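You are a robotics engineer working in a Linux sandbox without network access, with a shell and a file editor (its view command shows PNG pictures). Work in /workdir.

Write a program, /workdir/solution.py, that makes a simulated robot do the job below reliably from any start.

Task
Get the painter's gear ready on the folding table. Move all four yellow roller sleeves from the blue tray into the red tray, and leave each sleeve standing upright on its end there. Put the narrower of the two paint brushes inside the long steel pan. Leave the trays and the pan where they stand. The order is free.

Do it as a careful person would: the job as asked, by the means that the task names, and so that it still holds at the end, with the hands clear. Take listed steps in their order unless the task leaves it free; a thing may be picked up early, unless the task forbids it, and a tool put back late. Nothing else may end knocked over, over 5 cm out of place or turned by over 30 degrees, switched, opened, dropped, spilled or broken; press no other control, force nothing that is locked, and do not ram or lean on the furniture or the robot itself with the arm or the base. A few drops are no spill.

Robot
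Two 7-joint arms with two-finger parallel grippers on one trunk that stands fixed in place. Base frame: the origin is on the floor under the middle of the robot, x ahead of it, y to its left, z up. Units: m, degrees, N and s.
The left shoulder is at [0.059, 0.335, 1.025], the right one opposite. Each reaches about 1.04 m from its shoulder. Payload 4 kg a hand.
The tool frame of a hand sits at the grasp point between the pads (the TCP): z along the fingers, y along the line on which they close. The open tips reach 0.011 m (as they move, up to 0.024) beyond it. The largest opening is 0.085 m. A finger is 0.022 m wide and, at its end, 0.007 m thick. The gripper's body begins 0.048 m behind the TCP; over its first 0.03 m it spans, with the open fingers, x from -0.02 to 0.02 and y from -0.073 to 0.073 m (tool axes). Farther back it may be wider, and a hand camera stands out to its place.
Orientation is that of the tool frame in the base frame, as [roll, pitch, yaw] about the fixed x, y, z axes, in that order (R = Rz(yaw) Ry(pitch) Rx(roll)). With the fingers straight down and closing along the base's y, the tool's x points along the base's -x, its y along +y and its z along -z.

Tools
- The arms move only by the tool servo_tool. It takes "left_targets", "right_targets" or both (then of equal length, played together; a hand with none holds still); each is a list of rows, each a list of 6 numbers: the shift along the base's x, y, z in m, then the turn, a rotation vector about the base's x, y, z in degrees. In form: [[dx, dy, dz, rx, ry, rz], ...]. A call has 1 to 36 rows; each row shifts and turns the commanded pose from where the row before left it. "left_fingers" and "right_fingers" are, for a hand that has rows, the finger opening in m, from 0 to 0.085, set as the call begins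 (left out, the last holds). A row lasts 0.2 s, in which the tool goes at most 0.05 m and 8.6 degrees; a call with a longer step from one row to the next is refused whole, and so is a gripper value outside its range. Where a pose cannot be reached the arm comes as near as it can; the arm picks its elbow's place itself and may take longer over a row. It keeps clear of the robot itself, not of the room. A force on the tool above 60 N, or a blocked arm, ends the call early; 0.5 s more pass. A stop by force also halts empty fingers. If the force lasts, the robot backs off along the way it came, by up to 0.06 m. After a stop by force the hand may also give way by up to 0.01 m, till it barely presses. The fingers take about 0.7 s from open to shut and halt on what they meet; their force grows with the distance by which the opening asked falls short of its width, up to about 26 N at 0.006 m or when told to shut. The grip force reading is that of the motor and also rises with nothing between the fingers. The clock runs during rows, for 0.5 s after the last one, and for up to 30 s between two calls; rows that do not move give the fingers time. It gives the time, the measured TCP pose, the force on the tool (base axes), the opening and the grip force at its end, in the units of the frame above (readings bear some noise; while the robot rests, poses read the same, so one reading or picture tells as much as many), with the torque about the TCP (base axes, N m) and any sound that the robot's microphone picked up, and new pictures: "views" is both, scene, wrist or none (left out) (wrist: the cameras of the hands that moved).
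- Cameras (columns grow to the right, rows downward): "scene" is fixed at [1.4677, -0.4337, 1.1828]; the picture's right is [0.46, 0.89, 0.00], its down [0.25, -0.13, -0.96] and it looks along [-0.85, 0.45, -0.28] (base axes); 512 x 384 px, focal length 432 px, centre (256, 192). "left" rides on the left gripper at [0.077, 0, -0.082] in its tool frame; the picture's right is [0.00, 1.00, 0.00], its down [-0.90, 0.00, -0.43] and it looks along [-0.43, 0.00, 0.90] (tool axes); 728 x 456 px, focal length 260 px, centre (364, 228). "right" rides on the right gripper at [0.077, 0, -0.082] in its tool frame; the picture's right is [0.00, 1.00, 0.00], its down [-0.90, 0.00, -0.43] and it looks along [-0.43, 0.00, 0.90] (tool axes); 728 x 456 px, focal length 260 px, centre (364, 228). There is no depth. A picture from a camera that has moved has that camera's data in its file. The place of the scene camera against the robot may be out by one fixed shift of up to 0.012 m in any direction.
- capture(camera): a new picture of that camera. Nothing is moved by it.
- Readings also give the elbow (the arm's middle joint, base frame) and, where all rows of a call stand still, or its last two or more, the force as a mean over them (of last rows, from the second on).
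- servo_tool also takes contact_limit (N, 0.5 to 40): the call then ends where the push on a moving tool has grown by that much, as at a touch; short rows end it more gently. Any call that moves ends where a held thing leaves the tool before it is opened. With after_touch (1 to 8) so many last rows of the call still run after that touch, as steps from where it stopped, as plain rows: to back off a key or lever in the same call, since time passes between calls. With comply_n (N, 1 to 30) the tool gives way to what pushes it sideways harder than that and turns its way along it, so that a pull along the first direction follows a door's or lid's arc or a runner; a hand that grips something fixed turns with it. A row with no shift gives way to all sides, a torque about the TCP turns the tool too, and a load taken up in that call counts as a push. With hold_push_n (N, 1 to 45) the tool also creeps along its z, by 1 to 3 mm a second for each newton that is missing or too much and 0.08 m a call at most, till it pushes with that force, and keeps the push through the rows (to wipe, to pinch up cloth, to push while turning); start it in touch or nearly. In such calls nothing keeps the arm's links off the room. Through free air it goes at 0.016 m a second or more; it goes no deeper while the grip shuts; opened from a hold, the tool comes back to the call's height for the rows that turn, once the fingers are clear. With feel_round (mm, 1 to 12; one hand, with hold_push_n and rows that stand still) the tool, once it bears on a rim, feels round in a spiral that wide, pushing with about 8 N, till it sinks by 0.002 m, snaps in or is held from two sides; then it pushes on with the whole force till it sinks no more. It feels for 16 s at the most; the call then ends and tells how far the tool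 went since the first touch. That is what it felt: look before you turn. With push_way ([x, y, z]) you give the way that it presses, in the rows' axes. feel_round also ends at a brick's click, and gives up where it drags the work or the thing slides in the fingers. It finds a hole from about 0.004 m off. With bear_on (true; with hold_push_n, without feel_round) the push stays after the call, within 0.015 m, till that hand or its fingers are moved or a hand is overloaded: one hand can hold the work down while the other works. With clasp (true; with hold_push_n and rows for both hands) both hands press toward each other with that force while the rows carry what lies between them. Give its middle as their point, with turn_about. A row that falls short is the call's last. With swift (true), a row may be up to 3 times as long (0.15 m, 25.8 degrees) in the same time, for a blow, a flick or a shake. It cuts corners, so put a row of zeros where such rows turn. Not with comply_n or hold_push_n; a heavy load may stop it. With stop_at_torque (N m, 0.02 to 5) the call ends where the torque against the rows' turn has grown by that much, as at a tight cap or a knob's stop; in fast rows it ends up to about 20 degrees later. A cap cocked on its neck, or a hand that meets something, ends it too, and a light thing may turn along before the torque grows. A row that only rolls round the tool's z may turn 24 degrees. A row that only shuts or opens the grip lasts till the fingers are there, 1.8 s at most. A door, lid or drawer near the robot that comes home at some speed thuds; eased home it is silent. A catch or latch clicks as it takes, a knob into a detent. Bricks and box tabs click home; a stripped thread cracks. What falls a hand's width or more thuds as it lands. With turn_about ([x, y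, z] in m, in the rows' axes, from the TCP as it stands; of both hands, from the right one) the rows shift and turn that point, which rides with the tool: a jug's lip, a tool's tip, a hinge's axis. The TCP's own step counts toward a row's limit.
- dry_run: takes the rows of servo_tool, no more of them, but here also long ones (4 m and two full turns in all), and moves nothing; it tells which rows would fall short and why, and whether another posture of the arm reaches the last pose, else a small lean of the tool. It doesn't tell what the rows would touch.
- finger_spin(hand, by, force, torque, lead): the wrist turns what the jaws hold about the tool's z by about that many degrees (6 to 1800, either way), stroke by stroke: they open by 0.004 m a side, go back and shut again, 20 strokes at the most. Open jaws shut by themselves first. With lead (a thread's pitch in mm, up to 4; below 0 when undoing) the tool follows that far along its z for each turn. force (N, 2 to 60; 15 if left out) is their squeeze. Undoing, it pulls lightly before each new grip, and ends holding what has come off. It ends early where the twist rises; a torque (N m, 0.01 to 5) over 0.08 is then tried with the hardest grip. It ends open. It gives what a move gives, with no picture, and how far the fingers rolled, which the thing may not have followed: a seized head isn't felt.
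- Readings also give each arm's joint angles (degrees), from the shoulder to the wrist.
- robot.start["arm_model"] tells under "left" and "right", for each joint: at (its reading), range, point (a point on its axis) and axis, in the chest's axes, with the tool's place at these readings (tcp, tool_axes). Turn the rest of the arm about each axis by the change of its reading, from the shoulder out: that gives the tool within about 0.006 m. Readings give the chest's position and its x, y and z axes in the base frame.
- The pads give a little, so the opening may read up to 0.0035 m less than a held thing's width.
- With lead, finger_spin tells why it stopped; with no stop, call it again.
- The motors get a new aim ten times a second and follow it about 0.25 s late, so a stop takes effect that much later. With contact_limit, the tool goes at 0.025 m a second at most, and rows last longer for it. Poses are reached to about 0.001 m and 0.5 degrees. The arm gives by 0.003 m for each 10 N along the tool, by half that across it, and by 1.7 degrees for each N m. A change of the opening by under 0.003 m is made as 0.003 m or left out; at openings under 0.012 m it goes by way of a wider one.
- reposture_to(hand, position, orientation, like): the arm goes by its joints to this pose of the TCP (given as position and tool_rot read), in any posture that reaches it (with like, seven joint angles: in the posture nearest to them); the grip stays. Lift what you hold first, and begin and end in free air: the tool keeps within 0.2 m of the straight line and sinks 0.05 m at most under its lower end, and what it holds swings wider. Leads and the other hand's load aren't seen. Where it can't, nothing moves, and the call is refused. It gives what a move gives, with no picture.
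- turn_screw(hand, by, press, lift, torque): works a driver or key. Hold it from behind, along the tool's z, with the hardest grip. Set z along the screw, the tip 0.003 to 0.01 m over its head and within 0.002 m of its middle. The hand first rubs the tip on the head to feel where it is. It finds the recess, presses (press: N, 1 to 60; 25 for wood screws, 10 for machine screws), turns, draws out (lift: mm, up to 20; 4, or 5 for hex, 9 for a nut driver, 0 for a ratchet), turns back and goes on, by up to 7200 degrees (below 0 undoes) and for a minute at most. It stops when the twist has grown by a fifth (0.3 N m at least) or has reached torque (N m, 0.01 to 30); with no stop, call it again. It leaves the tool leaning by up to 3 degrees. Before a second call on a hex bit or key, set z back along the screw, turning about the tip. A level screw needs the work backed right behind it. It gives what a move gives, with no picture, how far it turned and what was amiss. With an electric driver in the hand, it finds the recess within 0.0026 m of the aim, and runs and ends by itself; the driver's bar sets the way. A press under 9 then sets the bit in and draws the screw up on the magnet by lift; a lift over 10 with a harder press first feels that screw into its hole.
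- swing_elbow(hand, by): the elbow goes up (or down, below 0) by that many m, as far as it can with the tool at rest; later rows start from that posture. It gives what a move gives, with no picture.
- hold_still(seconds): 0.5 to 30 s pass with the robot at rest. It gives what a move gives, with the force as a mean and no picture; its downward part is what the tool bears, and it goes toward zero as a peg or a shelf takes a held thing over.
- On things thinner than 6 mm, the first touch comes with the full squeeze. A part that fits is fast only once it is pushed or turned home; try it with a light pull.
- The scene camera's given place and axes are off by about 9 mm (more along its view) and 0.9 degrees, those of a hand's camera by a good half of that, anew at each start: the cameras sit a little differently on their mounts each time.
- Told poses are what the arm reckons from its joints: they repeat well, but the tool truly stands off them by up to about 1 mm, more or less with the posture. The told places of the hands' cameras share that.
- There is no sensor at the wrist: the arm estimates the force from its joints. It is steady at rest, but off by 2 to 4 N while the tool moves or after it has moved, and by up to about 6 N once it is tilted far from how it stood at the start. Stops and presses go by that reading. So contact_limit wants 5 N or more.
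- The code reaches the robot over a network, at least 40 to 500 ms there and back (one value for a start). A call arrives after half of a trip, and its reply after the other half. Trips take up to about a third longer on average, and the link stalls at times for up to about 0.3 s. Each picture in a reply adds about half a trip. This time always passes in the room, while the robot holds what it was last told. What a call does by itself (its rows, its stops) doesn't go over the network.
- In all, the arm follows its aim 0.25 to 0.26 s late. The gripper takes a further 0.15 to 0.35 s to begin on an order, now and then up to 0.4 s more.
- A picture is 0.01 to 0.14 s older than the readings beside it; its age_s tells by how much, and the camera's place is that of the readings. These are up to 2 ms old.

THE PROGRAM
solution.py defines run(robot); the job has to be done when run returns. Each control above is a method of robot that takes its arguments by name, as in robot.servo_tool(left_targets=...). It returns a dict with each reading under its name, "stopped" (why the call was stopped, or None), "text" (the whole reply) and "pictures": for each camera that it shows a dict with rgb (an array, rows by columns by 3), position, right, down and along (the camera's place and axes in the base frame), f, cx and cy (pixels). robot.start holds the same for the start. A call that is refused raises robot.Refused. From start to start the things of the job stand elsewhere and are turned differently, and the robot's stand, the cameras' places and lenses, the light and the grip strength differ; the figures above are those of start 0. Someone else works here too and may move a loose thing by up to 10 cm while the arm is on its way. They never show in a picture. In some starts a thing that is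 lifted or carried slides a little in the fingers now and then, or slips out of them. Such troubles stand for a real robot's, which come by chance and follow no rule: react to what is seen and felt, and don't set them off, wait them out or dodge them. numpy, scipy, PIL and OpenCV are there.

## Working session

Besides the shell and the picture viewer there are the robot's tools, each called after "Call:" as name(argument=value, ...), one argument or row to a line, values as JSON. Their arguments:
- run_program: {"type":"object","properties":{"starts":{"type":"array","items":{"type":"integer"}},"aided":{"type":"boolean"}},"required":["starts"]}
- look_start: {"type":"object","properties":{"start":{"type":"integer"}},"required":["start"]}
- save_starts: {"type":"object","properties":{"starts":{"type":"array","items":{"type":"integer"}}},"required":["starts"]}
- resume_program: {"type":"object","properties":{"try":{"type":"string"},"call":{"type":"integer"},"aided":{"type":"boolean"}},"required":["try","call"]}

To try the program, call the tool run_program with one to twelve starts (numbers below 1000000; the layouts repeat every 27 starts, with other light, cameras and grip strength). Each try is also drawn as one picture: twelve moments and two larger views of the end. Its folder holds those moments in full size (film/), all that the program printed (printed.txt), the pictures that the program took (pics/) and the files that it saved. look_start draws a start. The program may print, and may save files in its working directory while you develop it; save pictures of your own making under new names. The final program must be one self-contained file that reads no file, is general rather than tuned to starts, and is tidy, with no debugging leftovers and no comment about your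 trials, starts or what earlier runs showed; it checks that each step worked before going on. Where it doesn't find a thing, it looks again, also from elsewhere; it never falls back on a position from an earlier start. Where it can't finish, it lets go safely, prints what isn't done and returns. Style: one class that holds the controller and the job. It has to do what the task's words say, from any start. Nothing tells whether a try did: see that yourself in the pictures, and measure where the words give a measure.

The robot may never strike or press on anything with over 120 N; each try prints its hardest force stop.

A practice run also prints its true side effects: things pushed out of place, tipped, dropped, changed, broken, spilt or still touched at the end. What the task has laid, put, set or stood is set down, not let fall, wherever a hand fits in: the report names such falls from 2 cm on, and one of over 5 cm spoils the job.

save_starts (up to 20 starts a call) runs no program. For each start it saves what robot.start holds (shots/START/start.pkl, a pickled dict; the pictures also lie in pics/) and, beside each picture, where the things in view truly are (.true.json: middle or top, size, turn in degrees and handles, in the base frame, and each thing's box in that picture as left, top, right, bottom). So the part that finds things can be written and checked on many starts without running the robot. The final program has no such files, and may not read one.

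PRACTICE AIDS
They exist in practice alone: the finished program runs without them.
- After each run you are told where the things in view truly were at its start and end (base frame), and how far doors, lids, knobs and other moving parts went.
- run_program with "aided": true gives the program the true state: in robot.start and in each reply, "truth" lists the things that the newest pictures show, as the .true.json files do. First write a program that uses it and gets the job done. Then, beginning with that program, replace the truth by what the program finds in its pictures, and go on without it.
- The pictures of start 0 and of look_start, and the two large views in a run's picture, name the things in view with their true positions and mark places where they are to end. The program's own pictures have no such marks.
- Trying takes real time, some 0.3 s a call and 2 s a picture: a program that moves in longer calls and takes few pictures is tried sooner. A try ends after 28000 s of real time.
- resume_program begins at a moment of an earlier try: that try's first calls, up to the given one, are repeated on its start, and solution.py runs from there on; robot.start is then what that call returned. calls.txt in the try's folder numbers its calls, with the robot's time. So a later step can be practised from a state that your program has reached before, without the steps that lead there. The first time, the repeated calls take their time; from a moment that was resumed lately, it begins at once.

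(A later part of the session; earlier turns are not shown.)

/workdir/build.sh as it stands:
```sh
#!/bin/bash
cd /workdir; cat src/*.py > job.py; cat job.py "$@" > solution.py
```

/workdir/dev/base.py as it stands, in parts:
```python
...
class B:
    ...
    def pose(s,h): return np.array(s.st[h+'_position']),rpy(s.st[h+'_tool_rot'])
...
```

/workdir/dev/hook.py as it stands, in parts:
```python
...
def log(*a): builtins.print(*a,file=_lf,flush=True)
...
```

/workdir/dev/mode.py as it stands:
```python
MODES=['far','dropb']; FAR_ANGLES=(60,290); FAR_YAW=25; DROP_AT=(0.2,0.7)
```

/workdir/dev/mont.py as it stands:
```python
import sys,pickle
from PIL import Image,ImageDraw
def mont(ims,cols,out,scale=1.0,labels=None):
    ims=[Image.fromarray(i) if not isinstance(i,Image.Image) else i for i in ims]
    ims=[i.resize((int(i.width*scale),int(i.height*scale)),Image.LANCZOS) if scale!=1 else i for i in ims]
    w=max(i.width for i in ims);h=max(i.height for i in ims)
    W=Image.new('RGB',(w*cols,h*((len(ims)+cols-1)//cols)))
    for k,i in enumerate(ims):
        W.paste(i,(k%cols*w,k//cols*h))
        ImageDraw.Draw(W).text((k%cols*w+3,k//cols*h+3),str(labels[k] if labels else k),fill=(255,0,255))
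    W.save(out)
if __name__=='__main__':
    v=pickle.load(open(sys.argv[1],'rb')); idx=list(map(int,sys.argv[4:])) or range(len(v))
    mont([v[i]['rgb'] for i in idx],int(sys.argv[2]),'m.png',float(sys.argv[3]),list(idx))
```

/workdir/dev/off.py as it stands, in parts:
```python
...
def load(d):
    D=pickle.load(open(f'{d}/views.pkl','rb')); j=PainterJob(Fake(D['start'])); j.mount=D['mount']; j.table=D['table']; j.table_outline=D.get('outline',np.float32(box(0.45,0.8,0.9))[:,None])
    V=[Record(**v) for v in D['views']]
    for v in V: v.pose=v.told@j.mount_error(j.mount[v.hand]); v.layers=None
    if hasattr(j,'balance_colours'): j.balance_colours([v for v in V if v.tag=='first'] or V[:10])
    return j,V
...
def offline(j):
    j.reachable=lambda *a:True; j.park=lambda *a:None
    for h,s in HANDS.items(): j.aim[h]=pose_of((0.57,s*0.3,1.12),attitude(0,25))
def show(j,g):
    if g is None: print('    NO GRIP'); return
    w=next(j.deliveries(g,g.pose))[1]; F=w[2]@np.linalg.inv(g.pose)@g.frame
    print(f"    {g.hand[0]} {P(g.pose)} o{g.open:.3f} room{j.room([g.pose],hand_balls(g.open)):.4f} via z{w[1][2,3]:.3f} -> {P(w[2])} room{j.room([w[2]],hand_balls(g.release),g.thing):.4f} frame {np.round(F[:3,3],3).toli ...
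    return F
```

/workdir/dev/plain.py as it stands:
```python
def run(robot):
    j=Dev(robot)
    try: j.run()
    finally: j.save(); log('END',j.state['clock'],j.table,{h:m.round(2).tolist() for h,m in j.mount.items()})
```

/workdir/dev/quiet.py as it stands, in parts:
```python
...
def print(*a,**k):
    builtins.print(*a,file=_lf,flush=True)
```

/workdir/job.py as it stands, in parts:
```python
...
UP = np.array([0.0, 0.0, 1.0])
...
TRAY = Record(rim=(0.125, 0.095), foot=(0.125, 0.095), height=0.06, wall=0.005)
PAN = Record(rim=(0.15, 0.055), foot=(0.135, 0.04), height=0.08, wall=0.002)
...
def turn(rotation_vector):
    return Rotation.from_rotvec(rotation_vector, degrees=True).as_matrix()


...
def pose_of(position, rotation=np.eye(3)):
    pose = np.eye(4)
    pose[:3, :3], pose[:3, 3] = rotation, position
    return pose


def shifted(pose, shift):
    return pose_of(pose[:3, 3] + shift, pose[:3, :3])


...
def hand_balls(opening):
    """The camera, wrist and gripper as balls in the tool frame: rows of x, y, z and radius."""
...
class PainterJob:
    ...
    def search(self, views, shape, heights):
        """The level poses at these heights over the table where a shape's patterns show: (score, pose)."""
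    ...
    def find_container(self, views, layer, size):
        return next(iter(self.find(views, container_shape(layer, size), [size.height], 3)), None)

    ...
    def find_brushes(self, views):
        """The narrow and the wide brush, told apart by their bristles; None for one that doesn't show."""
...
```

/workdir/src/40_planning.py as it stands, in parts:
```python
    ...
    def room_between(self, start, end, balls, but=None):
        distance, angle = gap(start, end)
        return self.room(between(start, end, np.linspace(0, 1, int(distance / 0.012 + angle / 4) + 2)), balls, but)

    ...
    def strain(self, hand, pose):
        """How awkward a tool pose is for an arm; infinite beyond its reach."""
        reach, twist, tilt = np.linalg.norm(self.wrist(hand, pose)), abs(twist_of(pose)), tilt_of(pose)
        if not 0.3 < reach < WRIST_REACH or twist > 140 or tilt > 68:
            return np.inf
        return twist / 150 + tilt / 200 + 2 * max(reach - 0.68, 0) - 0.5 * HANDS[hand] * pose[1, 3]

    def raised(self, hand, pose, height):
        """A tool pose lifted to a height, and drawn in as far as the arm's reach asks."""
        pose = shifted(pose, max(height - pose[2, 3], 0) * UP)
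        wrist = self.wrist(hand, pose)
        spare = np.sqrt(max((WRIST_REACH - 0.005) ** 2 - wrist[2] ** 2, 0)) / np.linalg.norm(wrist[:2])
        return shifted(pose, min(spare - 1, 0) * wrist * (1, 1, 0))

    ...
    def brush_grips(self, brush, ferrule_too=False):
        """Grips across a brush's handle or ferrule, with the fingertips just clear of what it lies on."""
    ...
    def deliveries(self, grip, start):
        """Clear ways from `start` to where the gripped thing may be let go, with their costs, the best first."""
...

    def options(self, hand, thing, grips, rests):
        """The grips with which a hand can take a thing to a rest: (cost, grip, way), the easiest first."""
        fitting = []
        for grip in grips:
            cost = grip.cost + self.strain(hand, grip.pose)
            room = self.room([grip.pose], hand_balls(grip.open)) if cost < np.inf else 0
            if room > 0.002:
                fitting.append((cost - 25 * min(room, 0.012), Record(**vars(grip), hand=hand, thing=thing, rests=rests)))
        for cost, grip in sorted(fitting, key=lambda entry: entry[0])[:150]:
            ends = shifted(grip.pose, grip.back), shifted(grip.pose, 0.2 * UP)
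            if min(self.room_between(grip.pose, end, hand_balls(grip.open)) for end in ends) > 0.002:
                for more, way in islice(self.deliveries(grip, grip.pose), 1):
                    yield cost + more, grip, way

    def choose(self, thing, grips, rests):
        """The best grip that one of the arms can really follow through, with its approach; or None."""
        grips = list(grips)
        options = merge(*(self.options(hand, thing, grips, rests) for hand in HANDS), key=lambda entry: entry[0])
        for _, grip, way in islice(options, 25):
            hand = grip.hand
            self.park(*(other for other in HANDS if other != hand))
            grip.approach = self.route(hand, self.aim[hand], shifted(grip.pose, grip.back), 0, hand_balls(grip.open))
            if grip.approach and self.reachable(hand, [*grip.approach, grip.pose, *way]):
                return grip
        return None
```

```bash
cd /workdir; for s in 215 216 213; do echo == $s; awk '/rests_in_pan/{buf=""} {buf=buf"\n"$0} /SURVEY/{last=prev; prev=$0} END{print last; print buf}' runs/014_start$s/log.txt | sed -e 's/ j\[[^]]*\]//' | grep -v '^   sleeves' | cut -c1-175; done
```

```text
== 215
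SURVEY 12.8s 309.6 red 0.83 [0.637, -0.33, 0.799] y90 p0 blue 0.89 [0.638, -0.05, 0.799] y89 p0 pan 0.77 [0.629, 0.283, 0.819] y90 p0 

CHOOSE 0.6s 0.83 [0.781, 0.159, 0.747] y131 p0 w0.051 rests_in_pan ('left', '[0.81, 0.125, 0.768] tw-49 ti14', np.float64(0.047))
  332.9 l n18 [0.7939, 0.1413, 0.8669] tw-49 ti14 err2.4 o0.0468 g0.2 F[0.3, 0.9, 1.1] [np.float64(0.047)] 
   FIT 54 wood 0.81 [0.782, 0.16, 0.747] y131 p0 w0.051 n 147 shift [1.1, 0.2, 0.0]
      true [0.781, 0.16, 0.748] 131.0 180
  334.9 l n4 [0.8014, 0.134, 0.828] tw-49 ti14 err2.4 o0.0468 g0.0 F[0.0, 1.2, -1.5]  
  338.7 l n15 [0.8103, 0.1233, 0.7693] tw-49 ti14 err2.2 o0.0468 g0.0 F[-0.5, 1.0, 0.2] [10] 
   FIT 55 wood 0.84 [0.782, 0.16, 0.747] y131 p0 w0.051 n 89 shift [0.1, 0.4, 0.0]
      true [0.781, 0.16, 0.748] 131.0 180
  341.9 l n7 [0.8104, 0.1234, 0.7698] tw-49 ti14 err2.3 o0.0221 g27.7 F[-0.5, 0.9, 0.4] [0.0] 
  345.0 l n10 [0.7848, 0.1298, 0.9137] tw-49 ti14 err2.1 o0.0221 g28.0 F[1.1, -0.4, -0.7]  
  348.4 l n13 [0.6274, 0.2403, 0.9129] tw-90 ti24 err1.9 o0.0221 g27.3 F[1.1, 1.1, -0.3]  
   FIT 56 steel 0.89 [0.617, 0.28, 0.819] y86 p0 n 68 shift [-11.6, -2.4, 0.0]
      true [0.628, 0.282, 0.881] 90.0 168
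  350.3 l n2 [0.6131, 0.2376, 0.9131] tw-93 ti24 err2.3 o0.0221 g27.8 F[0.0, 1.7, -1.1]  
   FIT 57 steel 0.82 [0.616, 0.28, 0.819] y87 p0 n 65 shift [-0.6, -0.1, 0.0]
      true [0.616, 0.279, 0.882] 86.0 168
  353.3 l n7 [0.6135, 0.2379, 0.8374] tw-93 ti24 err1.2 o0.0221 g27.5 F[0.4, 0.9, 1.4]  
  355.9 l n9 [0.6129, 0.2378, 0.803] tw-93 ti24 err1.9 o0.0221 g27.7 F[0.1, 1.7, 0.2] [6.0] 
  357.2 l n3 [0.6129, 0.2377, 0.8028] tw-93 ti24 err1.9 o0.0221 g27.8 F[0.0, 1.6, 0.2]  
  359.8 l n7 [0.6128, 0.2377, 0.8028] tw-93 ti24 err1.9 o0.0325 g0.1 F[0.0, 1.7, 1.0] [0.032] 
  362.4 l n9 [0.6132, 0.2379, 0.9031] tw-93 ti24 err1.8 o0.0325 g0.1 F[1.1, 1.9, -0.8]  
  365.0 l n9 [0.6126, 0.2379, 1.1209] tw-93 ti24 err2.2 o0.0325 g0.1 F[-0.5, 1.0, 0.8]  
SURVEY 12.0s 380.1 red 0.81 [0.637, -0.33, 0.799] y89 p0 blue 0.90 [0.638, -0.05, 0.799] y90 p0 pan 0.77 [0.617, 0.282, 0.819] y86 p0 
   brush 0.85 [0.615, 0.277, 0.747] y86 p0 w0.052 wide 0.76 [0.904, -0.031, 0.747] y167 p0 w0.074 
END 396.7 0.7394469199317255 {'left': [0.2, 0.42, 0.02, -0.89, 3.47, 1.29], 'right': [-0.23, -0.47, -0.05, 0.31, 8.09, -4.2]}
== 216
SURVEY 11.4s 254.1 red 0.82 [0.642, -0.333, 0.799] y90 p0 blue 0.96 [0.641, -0.051, 0.799] y90 p0 pan 0.75 [0.63, 0.28, 0.819] y90 p0 

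CHOOSE 0.6s 0.80 [0.749, 0.245, 0.747] y107 p0 w0.050 rests_in_pan ('left', '[0.764, 0.195, 0.766] tw-73 ti0', np.float64(0.047))
  275.1 l n18 [0.7624, 0.196, 0.8648] tw-73 ti0 err2.6 o0.0473 g0.1 F[-0.4, 0.7, 0.5] [np.float64(0.047)] 
   FIT 54 wood 0.68 [0.75, 0.244, 0.747] y107 p0 w0.050 n 153 shift [0.6, -0.4, 0.0]
      true [0.748, 0.247, 0.748] 107.0 180
  276.7 l n4 [0.7636, 0.1953, 0.8256] tw-73 ti0 err1.8 o0.0473 g0.1 F[0.5, 1.4, 0.5]  
  280.3 l n15 [0.764, 0.1951, 0.7649] tw-73 ti0 err1.7 o0.0473 g0.1 F[0.2, 1.3, 0.5] [10] 
   FIT 55 wood 0.68 [0.75, 0.245, 0.747] y107 p0 w0.050 n 120 shift [0.0, 0.5, 0.0]
      true [0.748, 0.247, 0.748] 107.0 180
  283.1 l n7 [0.764, 0.1951, 0.7653] tw-73 ti0 err1.5 o0.0221 g22.2 F[0.0, 1.3, 1.0] [0.0] 
  285.8 l n10 [0.7357, 0.201, 0.9047] tw-73 ti0 err1.8 o0.0221 g21.7 F[0.0, 1.8, 0.0]  
  288.0 l n8 [0.6288, 0.2316, 0.9042] tw-90 ti8 err1.9 o0.0221 g21.8 F[-0.7, -0.9, -1.6]  
   FIT 56 steel 0.92 [0.626, 0.279, 0.819] y92 p0 n 86 shift [-4.2, -0.6, 0.0]
      true [0.629, 0.283, 0.878] 90.0 171
  289.3 l n2 [0.6264, 0.2312, 0.904] tw-88 ti8 err1.9 o0.0221 g21.0 F[-0.5, 0.9, -0.7]  
  291.3 l n7 [0.626, 0.2309, 0.8285] tw-88 ti8 err2.4 o0.0221 g21.2 F[0.3, 0.8, -1.4]  
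  293.7 l n9 [0.6265, 0.2309, 0.7937] tw-88 ti8 err1.9 o0.0221 g22.2 F[-0.7, 2.1, 0.6] [6.0] 
  294.9 l n3 [0.6267, 0.231, 0.7938] tw-88 ti8 err1.7 o0.0221 g21.8 F[-0.7, 2.3, 0.2]  
  297.2 l n7 [0.6267, 0.231, 0.7939] tw-88 ti8 err1.6 o0.0325 g0.0 F[-0.6, 2.3, 0.9] [0.032] 
  299.6 l n9 [0.6267, 0.2309, 0.8943] tw-88 ti8 err1.4 o0.0325 g0.1 F[-0.1, -0.1, 0.7]  
  302.2 l n9 [0.6261, 0.2306, 1.1182] tw-88 ti8 err2.0 o0.0325 g0.1 F[0.1, 0.9, 0.8]  
SURVEY 12.2s 314.7 red 0.83 [0.641, -0.332, 0.799] y90 p0 blue 0.97 [0.641, -0.052, 0.799] y90 p0 pan 0.81 [0.626, 0.281, 0.819] y92 p0 
   brush 0.82 [0.626, 0.277, 0.747] y91 p0 w0.054 wide 0.79 [0.907, -0.033, 0.747] y168 p0 w0.075 
END 330.9 0.7390193836396943 {'left': [-0.03, -0.11, -0.08, 0.46, -2.51, 5.28], 'right': [-0.25, -0.05, 0.05, -0.82, -4.59, 1.57]}
== 213
SURVEY 13.1s 287.9 red 0.85 [0.637, -0.331, 0.8] y89 p0 blue 0.89 [0.638, -0.051, 0.8] y90 p0 pan 0.79 [0.628, 0.282, 0.82] y90 p0 

CHOOSE 0.6s 0.86 [0.781, 0.248, 0.747] y125 p0 w0.051 rests_in_pan ('left', '[0.807, 0.209, 0.769] tw-55 ti12', np.float64(0.047))
  310.6 l n17 [0.7951, 0.2256, 0.8645] tw-56 ti12 err2.1 o0.0468 g0.1 F[-2.5, -0.5, -0.5] [np.float64(0.047)] 
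   FIT 54 wood 0.77 [0.782, 0.248, 0.747] y125 p0 w0.051 n 130 shift [1.3, -0.0, 0.0]
      true [0.781, 0.248, 0.748] 125.0 180
  312.4 l n4 [0.801, 0.2186, 0.8253] tw-56 ti12 err2.3 o0.0468 g0.1 F[-2.4, 0.7, -0.4]  
  316.1 l n15 [0.8083, 0.2079, 0.7671] tw-56 ti12 err2.0 o0.0468 g0.0 F[-1.6, -0.6, -0.3] [10] 
   FIT 55 wood 0.88 [0.781, 0.248, 0.747] y125 p0 w0.051 n 56 shift [-0.9, 0.8, 0.0]
      true [0.781, 0.248, 0.748] 125.0 180
  319.1 l n7 [0.8085, 0.2079, 0.7676] tw-56 ti12 err1.6 o0.0218 g29.6 F[-1.9, -0.4, -0.1] [0.0] 
  322.0 l n10 [0.7855, 0.2109, 0.9053] tw-56 ti12 err1.5 o0.0218 g29.8 F[-1.0, -1.3, -1.9]  
  324.9 l n11 [0.6281, 0.2379, 0.9058] tw-90 ti20 err1.0 o0.0218 g30.3 F[-1.7, -1.3, -1.6]  
   FIT 56 steel 0.91 [0.625, 0.282, 0.82] y92 p0 n 67 shift [-3.5, -0.1, 0.0]
      true [0.628, 0.283, 0.879] 90.0 172
  326.6 l n2 [0.6265, 0.2381, 0.9058] tw-88 ti20 err0.9 o0.0218 g30.0 F[-1.0, 0.0, -2.1]  
  328.6 l n7 [0.6267, 0.2374, 0.8301] tw-88 ti20 err1.8 o0.0218 g29.8 F[-1.7, -1.5, 0.0]  
  331.1 l n9 [0.6259, 0.2375, 0.7946] tw-88 ti20 err2.3 o0.0218 g29.8 F[-1.2, -0.2, -1.5] [6.0] 
  332.4 l n3 [0.6264, 0.2374, 0.7951] tw-88 ti20 err1.8 o0.0218 g30.1 F[-1.3, 0.2, -1.8]  
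  334.9 l n7 [0.6263, 0.2378, 0.7957] tw-88 ti20 err1.1 o0.032 g0.1 F[-1.6, -0.3, -0.9] [0.032] 
  337.4 l n9 [0.6264, 0.2378, 0.895] tw-88 ti20 err1.7 o0.032 g0.0 F[-2.0, -0.7, -1.1]  
  339.9 l n9 [0.6255, 0.2376, 1.1185] tw-88 ti20 err1.9 o0.032 g0.1 F[-2.2, -0.8, -0.7]  
SURVEY 12.7s 353.7 red 0.86 [0.637, -0.332, 0.8] y89 p0 blue 0.90 [0.638, -0.051, 0.8] y90 p0 pan 0.87 [0.626, 0.282, 0.82] y91 p0 
   brush 0.87 [0.624, 0.28, 0.747] y92 p0 w0.050 wide 0.79 [0.904, -0.032, 0.747] y168 p0 w0.075 
END 370.7 0.7398898572202129 {'left': [0.45, 0.1, -0.15, 2.41, 5.87, -11.22], 'right': [0.31, 0.2, -0.2, -5.36, 1.32, 2.61]}
```

```bash
cd /workdir; cat > dev/t16.py <<'E'
"""pan pose error: survey vs look over the pan; pan nudge"""
from off import *
import re
for d in sorted(glob.glob('runs/01[0124]_*')):
    V=pickle.load(open(d+'/views.pkl','rb'))['views']; P0=[t for v in V for t in v['truth'] if t['name']=='mud pan']
    L=open(d+'/log.txt').read().split('\n'); out=''; sv=None
    for l in L:
        m=re.search(r'^SURVEY.*pan (\S+) \[(\S+), (\S+), \S+\] y(\S+)',l)
        if m: sv=m
        m=re.search(r'FIT \d+ steel (\S+) \[(\S+), (\S+), \S+\] y(\S+) p\S+ n (\d+)',l)
        if m:
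            c=P0[0]['centre']; e=lambda m:f"{1000*(float(m[2])-c[0]):+.0f},{1000*(float(m[3])-c[1]):+.0f},y{m[4]}/{m[1]}"
            out+=f" survey {e(sv)} look {e(m)} n{m[5]}"
    print(d[5:],out,'nudge',np.round(1000*(np.array(P0[-1]['centre'])-P0[0]['centre']))[:2],P0[-1]['yaw'])
E
python3 dev/t16.py
```

```text
010_start101  survey -1,+0,y90/0.76 look +1,-4,y90/0.78 n57 nudge [1. 0.] 90.0
010_start102  survey +1,-3,y90/0.74 look +2,-5,y90/0.75 n57 nudge [0. 0.] 90.0
010_start103  survey -2,-1,y90/0.78 look -2,-4,y90/0.75 n58 nudge [-1.  0.] 90.0
010_start104  survey +1,+2,y90/0.74 look +3,+0,y90/0.79 n53 nudge [4. 0.] 91.0
010_start105  survey -1,+1,y90/0.82 look +0,+1,y90/0.73 n49 nudge [0. 0.] 90.0
010_start106  survey -2,-3,y90/0.75 look -1,-3,y90/0.74 n54 nudge [0. 0.] 90.0
010_start107  survey +1,+2,y90/0.78 look +2,-4,y90/0.77 n59 nudge [1. 0.] 90.0
010_start108  survey -3,+2,y90/0.70 look -2,-3,y91/0.64 n58 nudge [-1.  0.] 90.0
010_start109  survey +2,-2,y90/0.77 look +2,-6,y90/0.79 n59 nudge [1. 0.] 90.0
010_start110  survey +2,-2,y89/0.78 look +3,-4,y90/0.75 n62 nudge [0. 0.] 90.0
010_start111  survey +0,-2,y90/0.81 look +1,-6,y90/0.74 n59 nudge [0. 0.] 90.0
010_start112  survey -1,-4,y90/0.86 look +0,-5,y90/0.72 n57 nudge [0. 0.] 90.0
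011_start117  survey +1,+1,y91/0.67 look +3,-4,y90/0.77 n58 nudge [2. 0.] 90.0
011_start120  survey -1,-1,y90/0.64 look -1,-4,y91/0.69 n55 nudge [0. 0.] 90.0
011_start121  survey +0,+2,y90/0.76 look +1,+5,y90/0.52 n39 nudge [0. 0.] 90.0
011_start122  survey +2,+0,y90/0.81 look +2,-3,y90/0.79 n60 nudge [0. 0.] 90.0
011_start147  survey +3,+0,y90/0.79 look +3,-2,y90/0.73 n53 nudge [1. 0.] 90.0
011_start174  survey +0,+4,y90/0.62 look +2,+0,y90/0.74 n55 nudge [0. 0.] 90.0
012_start201  survey -1,+4,y90/0.69 look +0,+4,y90/0.80 n86 nudge [0. 0.] 90.0
012_start202  nudge [ 0. -1.] 90.0
012_start203  nudge [ 0. -1.] 90.0
012_start204  nudge [ 0. -1.] 90.0
012_start205  nudge [0. 0.] 90.0
012_start206  survey +0,+2,y90/0.76 look +0,-1,y91/0.90 n70 nudge [0. 0.] 90.0
014_start211  nudge [ 0. -1.] 90.0
014_start212  survey -1,-1,y90/0.64 look -1,-4,y90/0.91 n72 nudge [0. 0.] 90.0
014_start213  survey -2,+2,y90/0.79 look -5,+2,y92/0.91 n67 nudge [-4.  1.] 91.0
014_start214  survey -1,-6,y90/0.73 look +0,-6,y90/0.79 n63 nudge [-1.  0.] 90.0
014_start215  survey -1,+3,y90/0.77 look -13,+0,y86/0.89 n68 survey -1,+3,y90/0.77 look -14,+0,y87/0.82 n65 nudge [-14.  -1.] 86.0
014_start216  survey +0,+0,y90/0.75 look -4,-1,y92/0.92 n86 nudge [-6.  1.] 92.0
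014_start217  survey +0,+3,y90/0.75 look +0,+1,y90/0.91 n74 nudge [0. 0.] 90.0
014_start218  survey +0,-3,y89/0.72 look +1,-5,y90/0.77 n62 nudge [0. 0.] 90.0
```

```bash
cd /workdir; python3 - <<'E'
s=open('src/40_planning.py').read()
a=s.index('    def options'); b=s.index('    def choose')
s=s[:a]+'''    def options(self, hand, thing, grips, rests):
        """The grips with which a hand can take a thing to a rest: (cost, grip, way), the easiest first."""
        fitting = []
        for grip in grips:
            cost = grip.cost + self.strain(hand, grip.pose)
            room = self.room([grip.pose], hand_balls(grip.open)) if cost < np.inf else 0
            if room > 0.002:
                lift = (self.raised(hand, grip.pose, grip.pose[2, 3] + grip.lift) - grip.pose)[:3, 3]
                lifted = [shifted(grip.frame, share * lift) for share in (0.3, 0.5, 0.7)]
                cost -= 25 * min(room, 0.012) + 40 * min(self.room(lifted, grip.balls, thing), 0.008)
                fitting.append((cost, Record(**vars(grip), hand=hand, thing=thing, rests=rests)))
        for cost, grip in sorted(fitting, key=lambda entry: entry[0])[:150]:
            ends = shifted(grip.pose, grip.back), shifted(grip.pose, 0.2 * UP)
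            if min(self.room_between(grip.pose, end, hand_balls(grip.open)) for end in ends) > 0.002:
                for more, way in islice(self.deliveries(grip, grip.pose), 1):
                    yield cost + more, grip, way

'''+s[b:]
open('src/40_planning.py','w').write(s)
E
./build.sh dev/hook.py dev/plain.py; cat dev/t13.py
cat > dev/t17.py <<'E'
from off import *
j,V=load('runs/014_start215'); F=V[10:18]
j.red,j.blue=(j.find_container(F,c,TRAY) for c in ('red','blue')); j.pan=j.find_container(F,'steel',PAN); j.sleeves=[]; j.brush,j.wide_brush=j.find_brushes(F); j.high=1.12
offline(j); b=j.brush
for x,y,yaw in ((0.898,0.165,150),(0.781,0.16,131),(0.748,0.247,107),(0.781,0.248,125),(0.80,0.2,160),(0.82,0.17,150)):
    b.pose=pose_of((x,y,j.table+0.0075),turn(yaw*UP)); t=time.process_time(); g=j.choose(b,j.brush_grips(b),j.rests_in_pan); print(x,y,yaw,'%.1fs'%(time.process_time()-t)); show(j,g)
    if g:
        w=next(j.deliveries(g,g.pose))[1]; d=(w[0]-g.pose)[:3,3]; print('     lift',d.round(3),'room %.4f'%j.room([shifted(g.frame,s*d) for s in np.linspace(0.15,1,20)],g.balls,b))
E
python3 dev/t17.py
```

```text
"""plans for a brush anywhere it may be moved to (pure geometry)"""
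from off import *
from multiprocessing import Pool
def thing(shape,x,y,z,yaw): return Record(shape=shape,pose=pose_of((x,y,z),turn(yaw*UP)))
def scene(dx,dy):
    j,V=load('runs/010_start101'); offline(j); j.table=0.74; j.high=1.12
    j.red=thing(container_shape('red',TRAY),0.64+dx,-0.33+dy,0.8,90); j.blue=thing(container_shape('blue',TRAY),0.64+dx,-0.05+dy,0.8,90)
    j.pan=thing(container_shape('steel',PAN),0.63+dx,0.28+dy,0.82,90); j.wide_brush=thing(brush_shape(0.075),0.905+dx,-0.032+dy,0.7475,168)
    j.sleeves=[thing(STANDING,0.64+dx+a,-0.33+dy+b,0.974,0) for b,a in SLOTS]
    return j
def plan(j):
    b=j.brush; g=j.choose(b,j.brush_grips(b),j.rests_in_pan)
    if g:
        w=next(j.deliveries(g,g.pose))[1]; F=w[2]@np.linalg.inv(g.pose)@g.frame
        return f"{g.hand[0]} ti{tilt_of(g.pose):.0f}>{tilt_of(w[2]):.0f} tw{twist_of(g.pose):.0f}>{twist_of(w[2]):.0f} p{-np.degrees(np.arcsin(F[2,0])):.0f} z{F[2,3]:.3f}"
    g=j.choose(b,j.brush_grips(b,True),j.rests_nearer)
    if not g: return 'NONE'
    w=next(j.deliveries(g,g.pose))[1]; F=w[2]@np.linalg.inv(g.pose)@g.frame
    b.pose=pose_of((*F[:2,3],0.7475),F[:3,:3]); return f"nearer o{g.open:.3f} {g.hand[0]} ti{tilt_of(g.pose):.0f} -> {F[:2,3].round(2)} y{bearing(F[:,0]):.0f} -> "+plan(j)
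def one(a):
    dx,dy,r,ang=a; j=scene(dx,dy); t=time.time()
    j.brush=thing(brush_shape(0.051),0.898+dx+r*np.cos(np.radians(ang)),0.165+dy+r*np.sin(np.radians(ang)),0.7475,150)
    return f"{a} {plan(j)} {time.time()-t:.1f}s"
if __name__=='__main__':
    A=[(dx,dy,r,ang) for dx,dy in ((0,0),(0.05,-0.05),(0,-0.1),(0,0.1)) for r,angs in ((0,[0]),(0.05,[0,300]),(0.1,range(0,360,45))) for ang in angs]
    for r in Pool(2).imap(one,A): print(r,flush=True)
0.898 0.165 150 0.5s
    l [0.929, 0.147, 0.768] tw-30 ti36 o0.047 room0.0060 via z0.920 -> [0.629, 0.254, 0.81] tw-90 ti50 room0.0056 frame [0.629, 0.283, 0.781] p-14
     lift [-0.015  0.002  0.152] room 0.0228
0.781 0.16 131 0.6s
    l [0.81, 0.127, 0.769] tw-49 ti18 o0.047 room0.0059 via z0.912 -> [0.629, 0.244, 0.802] tw-90 ti28 room0.0057 frame [0.629, 0.283, 0.773] p-10
     lift [-0.006  0.001  0.143] room -0.0007
0.748 0.247 107 0.7s
    l [0.762, 0.201, 0.768] tw-73 ti8 o0.047 room0.0055 via z0.906 -> [0.629, 0.238, 0.796] tw-90 ti16 room0.0053 frame [0.629, 0.283, 0.769] p-8
     lift [-0.004  0.001  0.138] room 0.0045
0.781 0.248 125 0.6s
    l [0.807, 0.211, 0.769] tw-55 ti16 o0.047 room0.0058 via z0.912 -> [0.629, 0.243, 0.802] tw-90 ti26 room0.0059 frame [0.629, 0.283, 0.773] p-10
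     lift [-0.007  0.001  0.143] room 0.0065
0.8 0.2 160 0.6s
    l [0.841, 0.185, 0.769] tw-20 ti18 o0.047 room0.0059 via z0.912 -> [0.629, 0.244, 0.802] tw-90 ti28 room0.0057 frame [0.629, 0.283, 0.773] p-10
     lift [-0.007  0.001  0.143] room -0.0065
0.82 0.17 150 0.6s
    l [0.857, 0.149, 0.769] tw-30 ti20 o0.047 room0.0059 via z0.912 -> [0.629, 0.245, 0.802] tw-90 ti30 room0.0055 frame [0.629, 0.283, 0.773] p-10
     lift [-0.023  0.004  0.143] room 0.0110
```

```bash
cd /workdir; echo "MODES=['drops']; FAR_ANGLES=(60,290); FAR_YAW=25; DROP_AT=(0.15,0.7)" > dev/mode.py; ./build.sh dev/hook.py dev/mode.py dev/trouble.py
```

```text
(no output)
```

Call:
run_program(
  starts=[221,222,223,224,225,226],
  aided=true,
)

```text
start 221: the program ran to its end; ended at 271 s after 163 calls; force stops 0; side effects: none; picture: runs/015_start221/film.png
truly, at the start (base frame, m): roller sleeve middle [0.595, -0.01, 0.859], turned 0.0 degrees; brass tee bin top [0.64, -0.23, 0.744], turned 0.0 degrees; roller sleeve middle [0.595, 0.11, 0.859], turned 0.0 degrees; roller sleeve middle [0.685, -0.01, 0.859], turned 0.0 degrees; roller sleeve middle [0.685, 0.11, 0.859], turned 0.0 degrees; sash brush middle [0.898, 0.265, 0.748], turned 150.0 degrees; mud pan middle [0.63, 0.38, 0.78], turned 90.0 degrees; brass tee bin middle [0.64, -0.23, 0.77], turned 0.0 degrees; copper elbow bin middle [0.64, 0.05, 0.77], turned 0.0 degrees
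truly, at the end (base frame, m): roller sleeve middle [0.593, -0.293, 0.859], turned 0.0 degrees; brass tee bin top [0.64, -0.23, 0.744], turned 0.0 degrees; roller sleeve middle [0.592, -0.165, 0.859], turned 0.0 degrees; roller sleeve middle [0.683, -0.294, 0.859], turned 0.0 degrees; roller sleeve middle [0.686, -0.165, 0.859], turned 0.0 degrees; sash brush middle [0.629, 0.368, 0.752], turned 89.0 degrees; mud pan middle [0.63, 0.38, 0.78], turned 90.0 degrees
Looking again: the right hand lost what it held
Done.

start 222: the program ran to its end; ended at 410 s after 212 calls; force stops 0; side effects: sleeve was dropped, not set down; roller sleeve was let fall 10 cm into its place; picture: runs/015_start222/film.png
truly, at the start (base frame, m): roller sleeve middle [0.595, -0.16, 0.859], turned 0.0 degrees; brass tee bin top [0.64, -0.38, 0.744], turned 0.0 degrees; roller sleeve middle [0.595, -0.04, 0.859], turned 0.0 degrees; roller sleeve middle [0.685, -0.16, 0.859], turned 0.0 degrees; roller sleeve middle [0.685, -0.04, 0.859], turned 0.0 degrees; sash brush middle [0.898, 0.115, 0.748], turned 150.0 degrees; mud pan middle [0.63, 0.23, 0.78], turned 90.0 degrees; brass tee bin middle [0.64, -0.38, 0.77], turned 0.0 degrees; copper elbow bin middle [0.64, -0.1, 0.77], turned 0.0 degrees
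truly, at the end (base frame, m): roller sleeve middle [0.593, -0.442, 0.859], turned 0.0 degrees; roller sleeve middle [0.594, -0.315, 0.859], turned 0.0 degrees; roller sleeve middle [0.682, -0.443, 0.859], turned 0.0 degrees; roller sleeve middle [0.682, -0.315, 0.859], turned 0.0 degrees; sash brush middle [0.629, 0.221, 0.752], turned 92.0 degrees; mud pan middle [0.63, 0.23, 0.78], turned 90.0 degrees; brass tee bin middle [0.64, -0.38, 0.77], turned 0.0 degrees
truly, parts that move: tape measure hook slides from 0 (shut) to 70 (open) mm: -0 at the start, -0 to -0 on the way, -0 at the end; heat pump remote power button slides from 0 (shut) to 3 (open) mm: -0 at the start, -0 to -0 on the way, -0 at the end; heat pump remote warmer button slides from 0 (shut) to 3 (open) mm: -0 at the start, -0 to -0 on the way, -0 at the end; heat pump remote cooler button slides from 0 (shut) to 3 (open) mm: -0 at the start, -0 to -0 on the way, -0 at the end
Looking again: the right hand lost what it held
Looking again: the thing to be picked up isn't where it was
Looking again: the left hand lost what it held
Done.

start 223: the program ran to its end; ended at 355 s after 165 calls; force stops 0; side effects: none; picture: runs/015_start223/film.png
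truly, at the start (base frame, m): roller sleeve middle [0.595, -0.11, 0.859], turned 0.0 degrees; brass tee bin top [0.64, -0.33, 0.744], turned 0.0 degrees; roller sleeve middle [0.595, 0.01, 0.859], turned 0.0 degrees; roller sleeve middle [0.685, -0.11, 0.859], turned 0.0 degrees; roller sleeve middle [0.685, 0.01, 0.859], turned 0.0 degrees; sash brush middle [0.898, 0.165, 0.748], turned 150.0 degrees; mud pan middle [0.63, 0.28, 0.78], turned 90.0 degrees; copper elbow bin middle [0.64, -0.05, 0.77], turned 0.0 degrees; brass tee bin middle [0.64, -0.33, 0.77], turned 0.0 degrees
truly, at the end (base frame, m): roller sleeve middle [0.595, -0.394, 0.859], turned 0.0 degrees; roller sleeve middle [0.595, -0.264, 0.859], turned 0.0 degrees; roller sleeve middle [0.682, -0.393, 0.859], turned 0.0 degrees; roller sleeve middle [0.685, -0.266, 0.859], turned 0.0 degrees; sash brush middle [0.629, 0.272, 0.752], turned 90.0 degrees; mud pan middle [0.63, 0.28, 0.78], turned 90.0 degrees
truly, parts that move: tape measure hook slides from 0 (shut) to 70 (open) mm: -0 at the start, -0 to -0 on the way, -0 at the end; heat pump remote power button slides from 0 (shut) to 3 (open) mm: -0 at the start, -0 to -0 on the way, -0 at the end; heat pump remote warmer button slides from 0 (shut) to 3 (open) mm: -0 at the start, -0 to -0 on the way, -0 at the end; heat pump remote cooler button slides from 0 (shut) to 3 (open) mm: -0 at the start, -0 to -0 on the way, -0 at the end
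Looking again: the right hand lost what it held
Done.

start 224: the program ran to its end; ended at 331 s after 162 calls; force stops 0; side effects: none; picture: runs/015_start224/film.png
truly, at the start (base frame, m): roller sleeve middle [0.595, -0.11, 0.859], turned 0.0 degrees; brass tee bin top [0.64, -0.33, 0.744], turned 0.0 degrees; roller sleeve middle [0.595, 0.01, 0.859], turned 0.0 degrees; roller sleeve middle [0.685, -0.11, 0.859], turned 0.0 degrees; roller sleeve middle [0.685, 0.01, 0.859], turned 0.0 degrees; sash brush middle [0.898, 0.165, 0.748], turned 150.0 degrees; mud pan middle [0.63, 0.28, 0.78], turned 90.0 degrees; brass tee bin middle [0.64, -0.33, 0.77], turned 0.0 degrees; copper elbow bin middle [0.64, -0.05, 0.77], turned 0.0 degrees
truly, at the end (base frame, m): roller sleeve middle [0.593, -0.393, 0.859], turned 0.0 degrees; roller sleeve middle [0.593, -0.265, 0.859], turned 0.0 degrees; roller sleeve middle [0.684, -0.394, 0.859], turned 0.0 degrees; roller sleeve middle [0.685, -0.266, 0.859], turned 0.0 degrees; sash brush middle [0.632, 0.274, 0.752], turned 89.0 degrees; mud pan middle [0.63, 0.28, 0.78], turned 90.0 degrees
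Looking again: the right hand lost what it held
Done.

start 225: the program ran to its end; ended at 322 s after 166 calls; force stops 0; side effects: none; picture: runs/015_start225/film.png
truly, at the start (base frame, m): roller sleeve middle [0.595, -0.21, 0.859], turned 0.0 degrees; brass tee bin top [0.64, -0.43, 0.744], turned 0.0 degrees; roller sleeve middle [0.595, -0.09, 0.859], turned 0.0 degrees; roller sleeve middle [0.685, -0.21, 0.859], turned 0.0 degrees; roller sleeve middle [0.685, -0.09, 0.859], turned 0.0 degrees; sash brush middle [0.898, 0.065, 0.748], turned 150.0 degrees; mud pan middle [0.63, 0.18, 0.78], turned 90.0 degrees; copper elbow bin middle [0.64, -0.15, 0.77], turned 0.0 degrees
truly, at the end (base frame, m): roller sleeve middle [0.595, -0.494, 0.859], turned 0.0 degrees; roller sleeve middle [0.593, -0.366, 0.859], turned 0.0 degrees; roller sleeve middle [0.684, -0.494, 0.859], turned 0.0 degrees; roller sleeve middle [0.684, -0.365, 0.859], turned 0.0 degrees; sash brush middle [0.63, 0.174, 0.752], turned 90.0 degrees; mud pan middle [0.63, 0.18, 0.78], turned 90.0 degrees; brass tee bin middle [0.64, -0.43, 0.77], turned 0.0 degrees
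Looking again: the right hand lost what it held
Done.

start 226: the program ran to its end; ended at 287 s after 164 calls; force stops 0; side effects: none; picture: runs/015_start226/film.png
truly, at the start (base frame, m): roller sleeve middle [0.595, -0.11, 0.859], turned 0.0 degrees; brass tee bin top [0.64, -0.33, 0.744], turned 0.0 degrees; roller sleeve middle [0.595, 0.01, 0.859], turned 0.0 degrees; roller sleeve middle [0.685, -0.11, 0.859], turned 0.0 degrees; roller sleeve middle [0.685, 0.01, 0.859], turned 0.0 degrees; sash brush middle [0.898, 0.165, 0.748], turned 150.0 degrees; mud pan middle [0.63, 0.28, 0.78], turned 90.0 degrees; brass tee bin middle [0.64, -0.33, 0.77], turned 0.0 degrees; copper elbow bin middle [0.64, -0.05, 0.77], turned 0.0 degrees
truly, at the end (base frame, m): roller sleeve middle [0.592, -0.392, 0.859], turned 0.0 degrees; roller sleeve middle [0.596, -0.264, 0.859], turned 0.0 degrees; roller sleeve middle [0.684, -0.394, 0.859], turned 0.0 degrees; roller sleeve middle [0.684, -0.266, 0.859], turned 0.0 degrees; sash brush middle [0.633, 0.273, 0.752], turned 88.0 degrees; mud pan middle [0.63, 0.28, 0.78], turned 90.0 degrees
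Looking again: the right hand lost what it held
Done.
```

```bash
cd /workdir; grep -B4 -A62 'TROUBLE drop' runs/015_start222/log.txt | sed -e 's/ j\[[^]]*\]//' | cut -c1-190; for s in 221 223 224 225 226; do grep -A9 'TROUBLE drop' runs/015_start$s/log.txt | grep -E 'TROUBLE|sleeves' | cut -c1-220; grep -E '^   sleeves' runs/015_start$s/log.txt | sed -n 2p | cut -c1-200; done
```

```text
      true [0.595, -0.16, 0.859] 0.0 0
  58.6 r n7 [0.5926, -0.1599, 0.949] tw-0 ti28 err4.6 o0.0331 g10.8 F[-1.6, 0.3, 6.3] [0.031] 
  61.1 r n8 [0.5923, -0.1596, 1.0552] tw-0 ti28 err1.1 o0.0331 g10.7 F[-0.1, 0.1, -0.4]  
  64.5 r n13 [0.5919, -0.3907, 1.0553] tw-0 ti28 err1.2 o0.0331 g10.9 F[0.3, 1.4, -0.8]  
TROUBLE drop at [0.592, -0.391, 1.055] tw-0 ti28
  67.0 r n6 [0.5917, -0.3906, 1.0552] tw-0 ti28 err1.0 o0.076 g0.0 F[0.0, 1.3, -0.2] [0.076] 
  68.3 r n3 [0.5912, -0.3906, 1.1057] tw-0 ti28 err1.3 o0.076 g0.0 F[0.5, 0.1, -0.5]  
  70.8 r n6 [0.5911, -0.3905, 1.1053] tw-0 ti28 err0.9 o0.0312 g0.1 F[0.5, 0.2, -0.5] [0.031] 
  72.1 r n3 [0.5911, -0.3905, 1.1053] tw-0 ti28 err0.9 o0.0312 g0.1 F[0.5, 0.2, -0.6]  
SETBACK 72.1
SURVEY 11.0s 84.9 red 0.85 [0.638, -0.381, 0.797] y90 p0 blue 0.84 [0.638, -0.103, 0.797] y90 p0 pan 0.68 [0.627, 0.233, 0.817] y90 p0 
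   brush 0.84 [0.898, 0.115, 0.745] y150 p0 w0.051 wide 0.76 [0.905, -0.082, 0.745] y168 p0 w0.074 
   sleeves 0.97 [0.685, -0.16, 0.971] y0 p0 | 0.94 [0.594, -0.04, 0.971] y0 p0 | 0.94 [0.684, -0.04, 0.971] y0 p0 | 0.94 [0.593, -0.392, 0.971] y0 p0
  99.0 l n7 [0.4991, 0.5803, 1.117] tw-0 ti15 err0.9 o0.085 g0.0 F[-0.5, -0.9, -1.8]  
CHOOSE 0.5s 0.94 [0.593, -0.392, 0.971] y0 p0 rests_in_tray ('right', '[0.591, -0.392, 0.944] tw0 ti28', 0.085)
  102.5 r n12 [0.5917, -0.3927, 1.0309] tw0 ti28 err1.7 o0.085 g0.0 F[0.2, 0.2, -0.7] [0.085] 
   FIT 28 pale 0.89 [0.593, -0.391, 0.971] y0 p0 n 24 shift [0.0, 0.9, 0.0]
      true [0.594, -0.391, 0.859] -1.0 0
  104.3 r n4 [0.5914, -0.3912, 0.9962] tw0 ti28 err0.9 o0.085 g0.1 F[0.6, 0.5, -0.5]  
  107.6 r n13 [0.5917, -0.3912, 0.9453] tw0 ti28 err1.1 o0.085 g0.1 F[0.5, -0.7, -0.9] [10] 
   FIT 29 pale 0.89 [0.593, -0.391, 0.971] y0 p0 n 24 shift [-0.8, -0.0, 0.0]
      true [0.594, -0.391, 0.859] -1.0 0
  111.0 r n7 [0.5922, -0.3907, 0.9489] tw0 ti28 err4.7 o0.0335 g10.6 F[-1.4, 0.7, 4.5] [0.031] 
  113.5 r n8 [0.5915, -0.3919, 1.0555] tw0 ti28 err1.3 o0.0335 g10.0 F[0.4, 0.2, -1.7]  
  115.3 r n5 [0.5909, -0.4452, 1.055] tw0 ti28 err0.9 o0.0335 g10.1 F[-1.7, -0.4, -0.6]  
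   FIT 30 red 0.86 [0.639, -0.379, 0.797] y90 p0 n 137 shift [0.5, 1.4, 0.0]
      true [0.594, -0.444, 0.965] 0.0 1
  117.1 r n2 [0.5917, -0.4434, 1.0552] tw0 ti28 err1.0 o0.0335 g10.7 F[-1.1, -0.7, -0.3]  
  119.2 r n7 [0.592, -0.4432, 0.9801] tw0 ti28 err1.1 o0.0335 g10.3 F[0.0, 0.5, -1.3]  
  122.0 r n12 [0.5916, -0.4428, 0.9488] tw0 ti28 err14.4 o0.0335 g10.4 F[-0.5, 0.1, -0.7] [6.0] stopped in row 11 (right hand): the force on the tool changed by as mu
  123.3 r n3 [0.5916, -0.4429, 0.9488] tw0 ti28 err0.1 o0.0335 g10.5 F[-0.5, 0.1, -0.7]  
  126.0 r n7 [0.5915, -0.4429, 0.9488] tw0 ti28 err0.1 o0.0659 g0.1 F[-0.5, 0.1, -0.9] [0.066] 
  128.6 r n9 [0.5912, -0.4432, 1.0488] tw0 ti28 err0.6 o0.0659 g0.0 F[-0.5, 0.0, -0.3]  
   FIT 31 pale 0.89 [0.593, -0.442, 0.971] y0 p0 n 24 shift [-0.9, 0.6, 0.0]
      true [0.593, -0.442, 0.859] 0.0 0
CHOOSE 0.4s 0.97 [0.685, -0.16, 0.971] y0 p0 rests_in_tray ('right', '[0.682, -0.16, 0.944] tw0 ti28', 0.085)
  133.3 r n13 [0.6823, -0.1602, 1.0291] tw-0 ti28 err0.5 o0.085 g0.0 F[0.3, -0.9, 0.4] [0.085] 
   FIT 32 pale 0.89 [0.684, -0.16, 0.971] y0 p0 n 24 shift [-0.2, -0.7, 0.0]
      true [0.685, -0.16, 0.859] 0.0 0
  135.3 r n4 [0.6818, -0.1607, 0.9947] tw-0 ti28 err0.9 o0.085 g0.0 F[0.6, 0.4, 0.5]  
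  138.6 r n13 [0.6823, -0.1606, 0.9448] tw-0 ti28 err0.4 o0.085 g0.0 F[1.0, -1.0, -0.2] [10] 
   FIT 33 pale 0.89 [0.684, -0.161, 0.971] y0 p0 n 24 shift [-0.2, -0.1, 0.0]
      true [0.685, -0.16, 0.859] 0.0 0
  141.9 r n7 [0.6825, -0.1607, 0.948] tw-0 ti28 err3.6 o0.0335 g10.6 F[-0.3, 0.7, 4.6] [0.031] 
  144.4 r n8 [0.682, -0.1611, 1.0546] tw-0 ti28 err0.7 o0.0331 g10.3 F[1.2, 1.6, -0.9]  
  148.7 r n18 [0.6805, -0.4441, 1.0542] tw-0 ti28 err0.8 o0.0331 g10.7 F[0.3, 0.3, -1.4]  
   FIT 34 red 0.90 [0.639, -0.378, 0.797] y89 p0 n 87 shift [0.3, 0.9, 0.0]
      true [0.685, -0.443, 0.962] 0.0 0
  151.4 r n7 [0.681, -0.443, 0.9788] tw-0 ti28 err0.7 o0.0331 g10.3 F[0.8, 0.4, -1.7]  
  154.1 r n12 [0.6808, -0.4429, 0.951] tw-0 ti28 err16.6 o0.0331 g10.1 F[-0.8, 1.6, -0.1] [6.0] stopped in row 10 (right hand): the force on the tool changed by as mu
  155.4 r n5 [0.6817, -0.4431, 0.9512] tw-0 ti28 err16.8 o0.0331 g10.4 F[-0.5, 1.8, 0.3] [6.0] stopped in row 3 (right hand): the force on the tool changed by as muc
  156.7 r n3 [0.6805, -0.4435, 0.9514] tw-0 ti28 err1.3 o0.0335 g10.3 F[0.0, 2.0, -0.3]  
  159.4 r n7 [0.6805, -0.4435, 0.9514] tw-0 ti28 err1.3 o0.0659 g0.0 F[0.0, 2.2, -0.6] [0.066] 
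  161.9 r n9 [0.6809, -0.4434, 1.0507] tw-0 ti28 err1.0 o0.0659 g0.0 F[-0.8, 1.1, -1.3]  
   FIT 35 pale 0.89 [0.681, -0.444, 0.971] y0 p0 n 24 shift [-2.2, -0.6, 0.0]
      true [0.682, -0.443, 0.859] 0.0 0
CHOOSE 0.6s 0.94 [0.594, -0.04, 0.971] y0 p0 rests_in_tray ('right', '[0.592, -0.04, 0.944] tw0 ti28', 0.085)
  167.7 r n17 [0.5912, -0.0397, 1.0289] tw0 ti28 err0.8 o0.0846 g0.1 F[0.5, 1.1, -0.2] [0.085] 
   FIT 36 pale 0.89 [0.595, -0.04, 0.971] y0 p0 n 24 shift [0.6, -0.4, 0.0]
      true [0.595, -0.04, 0.859] 0.0 0
  169.5 r n4 [0.5909, -0.0406, 0.9953] tw0 ti28 err1.5 o0.0846 g0.0 F[0.3, -0.1, -0.8]  
  172.8 r n13 [0.5916, -0.0407, 0.9442] tw0 ti28 err0.9 o0.0846 g0.1 F[0.3, 2.4, -0.4] [10] 
   FIT 37 pale 0.89 [0.594, -0.04, 0.971] y0 p0 n 24 shift [-0.4, -0.1, 0.0]
      true [0.595, -0.04, 0.859] 0.0 0
  176.7 r n7 [0.592, -0.0402, 0.9486] tw0 ti28 err4.2 o0.0331 g11.1 F[-1.1, 2.2, 5.4] [0.031] 
  179.3 r n8 [0.592, -0.0403, 1.0547] tw0 ti28 err0.4 o0.0331 g10.5 F[-0.5, 1.7, -1.7]  
  183.6 r n18 [0.592, -0.3144, 1.0552] tw0 ti28 err0.9 o0.0331 g10.4 F[-1.2, 0.2, -1.3]  
TROUBLE drop at [0.59, -0.163, 1.056] tw0 ti28
   sleeves 0.97 [0.684, 0.11, 0.973] y0 p0 | 0.95 [0.594, 0.11, 0.973] y0 p0 | 0.94 [0.683, -0.01, 0.973] y0 p0 | 0.93 [0.592, -0.164, 0.973] y0 p0
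TROUBLE drop at [0.682, -0.319, 1.056] tw0 ti28
   sleeves 0.94 [0.685, 0.011, 0.972] y0 p0 | 0.94 [0.595, 0.011, 0.972] y0 p0 | 0.94 [0.685, -0.317, 0.972] y0 p0 | 0.91 [0.595, -0.393, 0.972] y0 p0
   sleeves 0.94 [0.685, 0.011, 0.972] y0 p0 | 0.94 [0.595, 0.011, 0.972] y0 p0 | 0.94 [0.685, -0.317, 0.972] y0 p0 | 0.91 [0.595, -0.393, 0.972] y0 p0
TROUBLE drop at [0.592, -0.339, 1.058] tw0 ti28
   sleeves 0.94 [0.686, 0.011, 0.974] y0 p0 | 0.95 [0.595, -0.338, 0.974] y0 p0 | 0.94 [0.596, 0.011, 0.974] y0 p0 | 0.97 [0.686, -0.109, 0.974] y0 p0
   sleeves 0.94 [0.686, 0.011, 0.974] y0 p0 | 0.95 [0.595, -0.338, 0.974] y0 p0 | 0.94 [0.596, 0.011, 0.974] y0 p0 | 0.97 [0.686, -0.109, 0.974] y0 p0
TROUBLE drop at [0.591, -0.34, 1.057] tw0 ti28
   sleeves 0.96 [0.684, -0.091, 0.973] y0 p0 | 0.96 [0.684, -0.21, 0.973] y0 p0 | 0.94 [0.594, -0.09, 0.973] y0 p0 | 0.94 [0.594, -0.34, 0.973] y0 p0
   sleeves 0.96 [0.684, -0.091, 0.973] y0 p0 | 0.96 [0.684, -0.21, 0.973] y0 p0 | 0.94 [0.594, -0.09, 0.973] y0 p0 | 0.94 [0.594, -0.34, 0.973] y0 p0
TROUBLE drop at [0.591, -0.25, 1.057] tw0 ti28
   sleeves 0.97 [0.686, -0.11, 0.973] y0 p0 | 0.94 [0.686, 0.01, 0.973] y0 p0 | 0.94 [0.596, 0.01, 0.973] y0 p0 | 0.94 [0.595, -0.247, 0.973] y0 p0
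   sleeves 0.97 [0.686, -0.11, 0.973] y0 p0 | 0.94 [0.686, 0.01, 0.973] y0 p0 | 0.94 [0.596, 0.01, 0.973] y0 p0 | 0.94 [0.595, -0.247, 0.973] y0 p0
```

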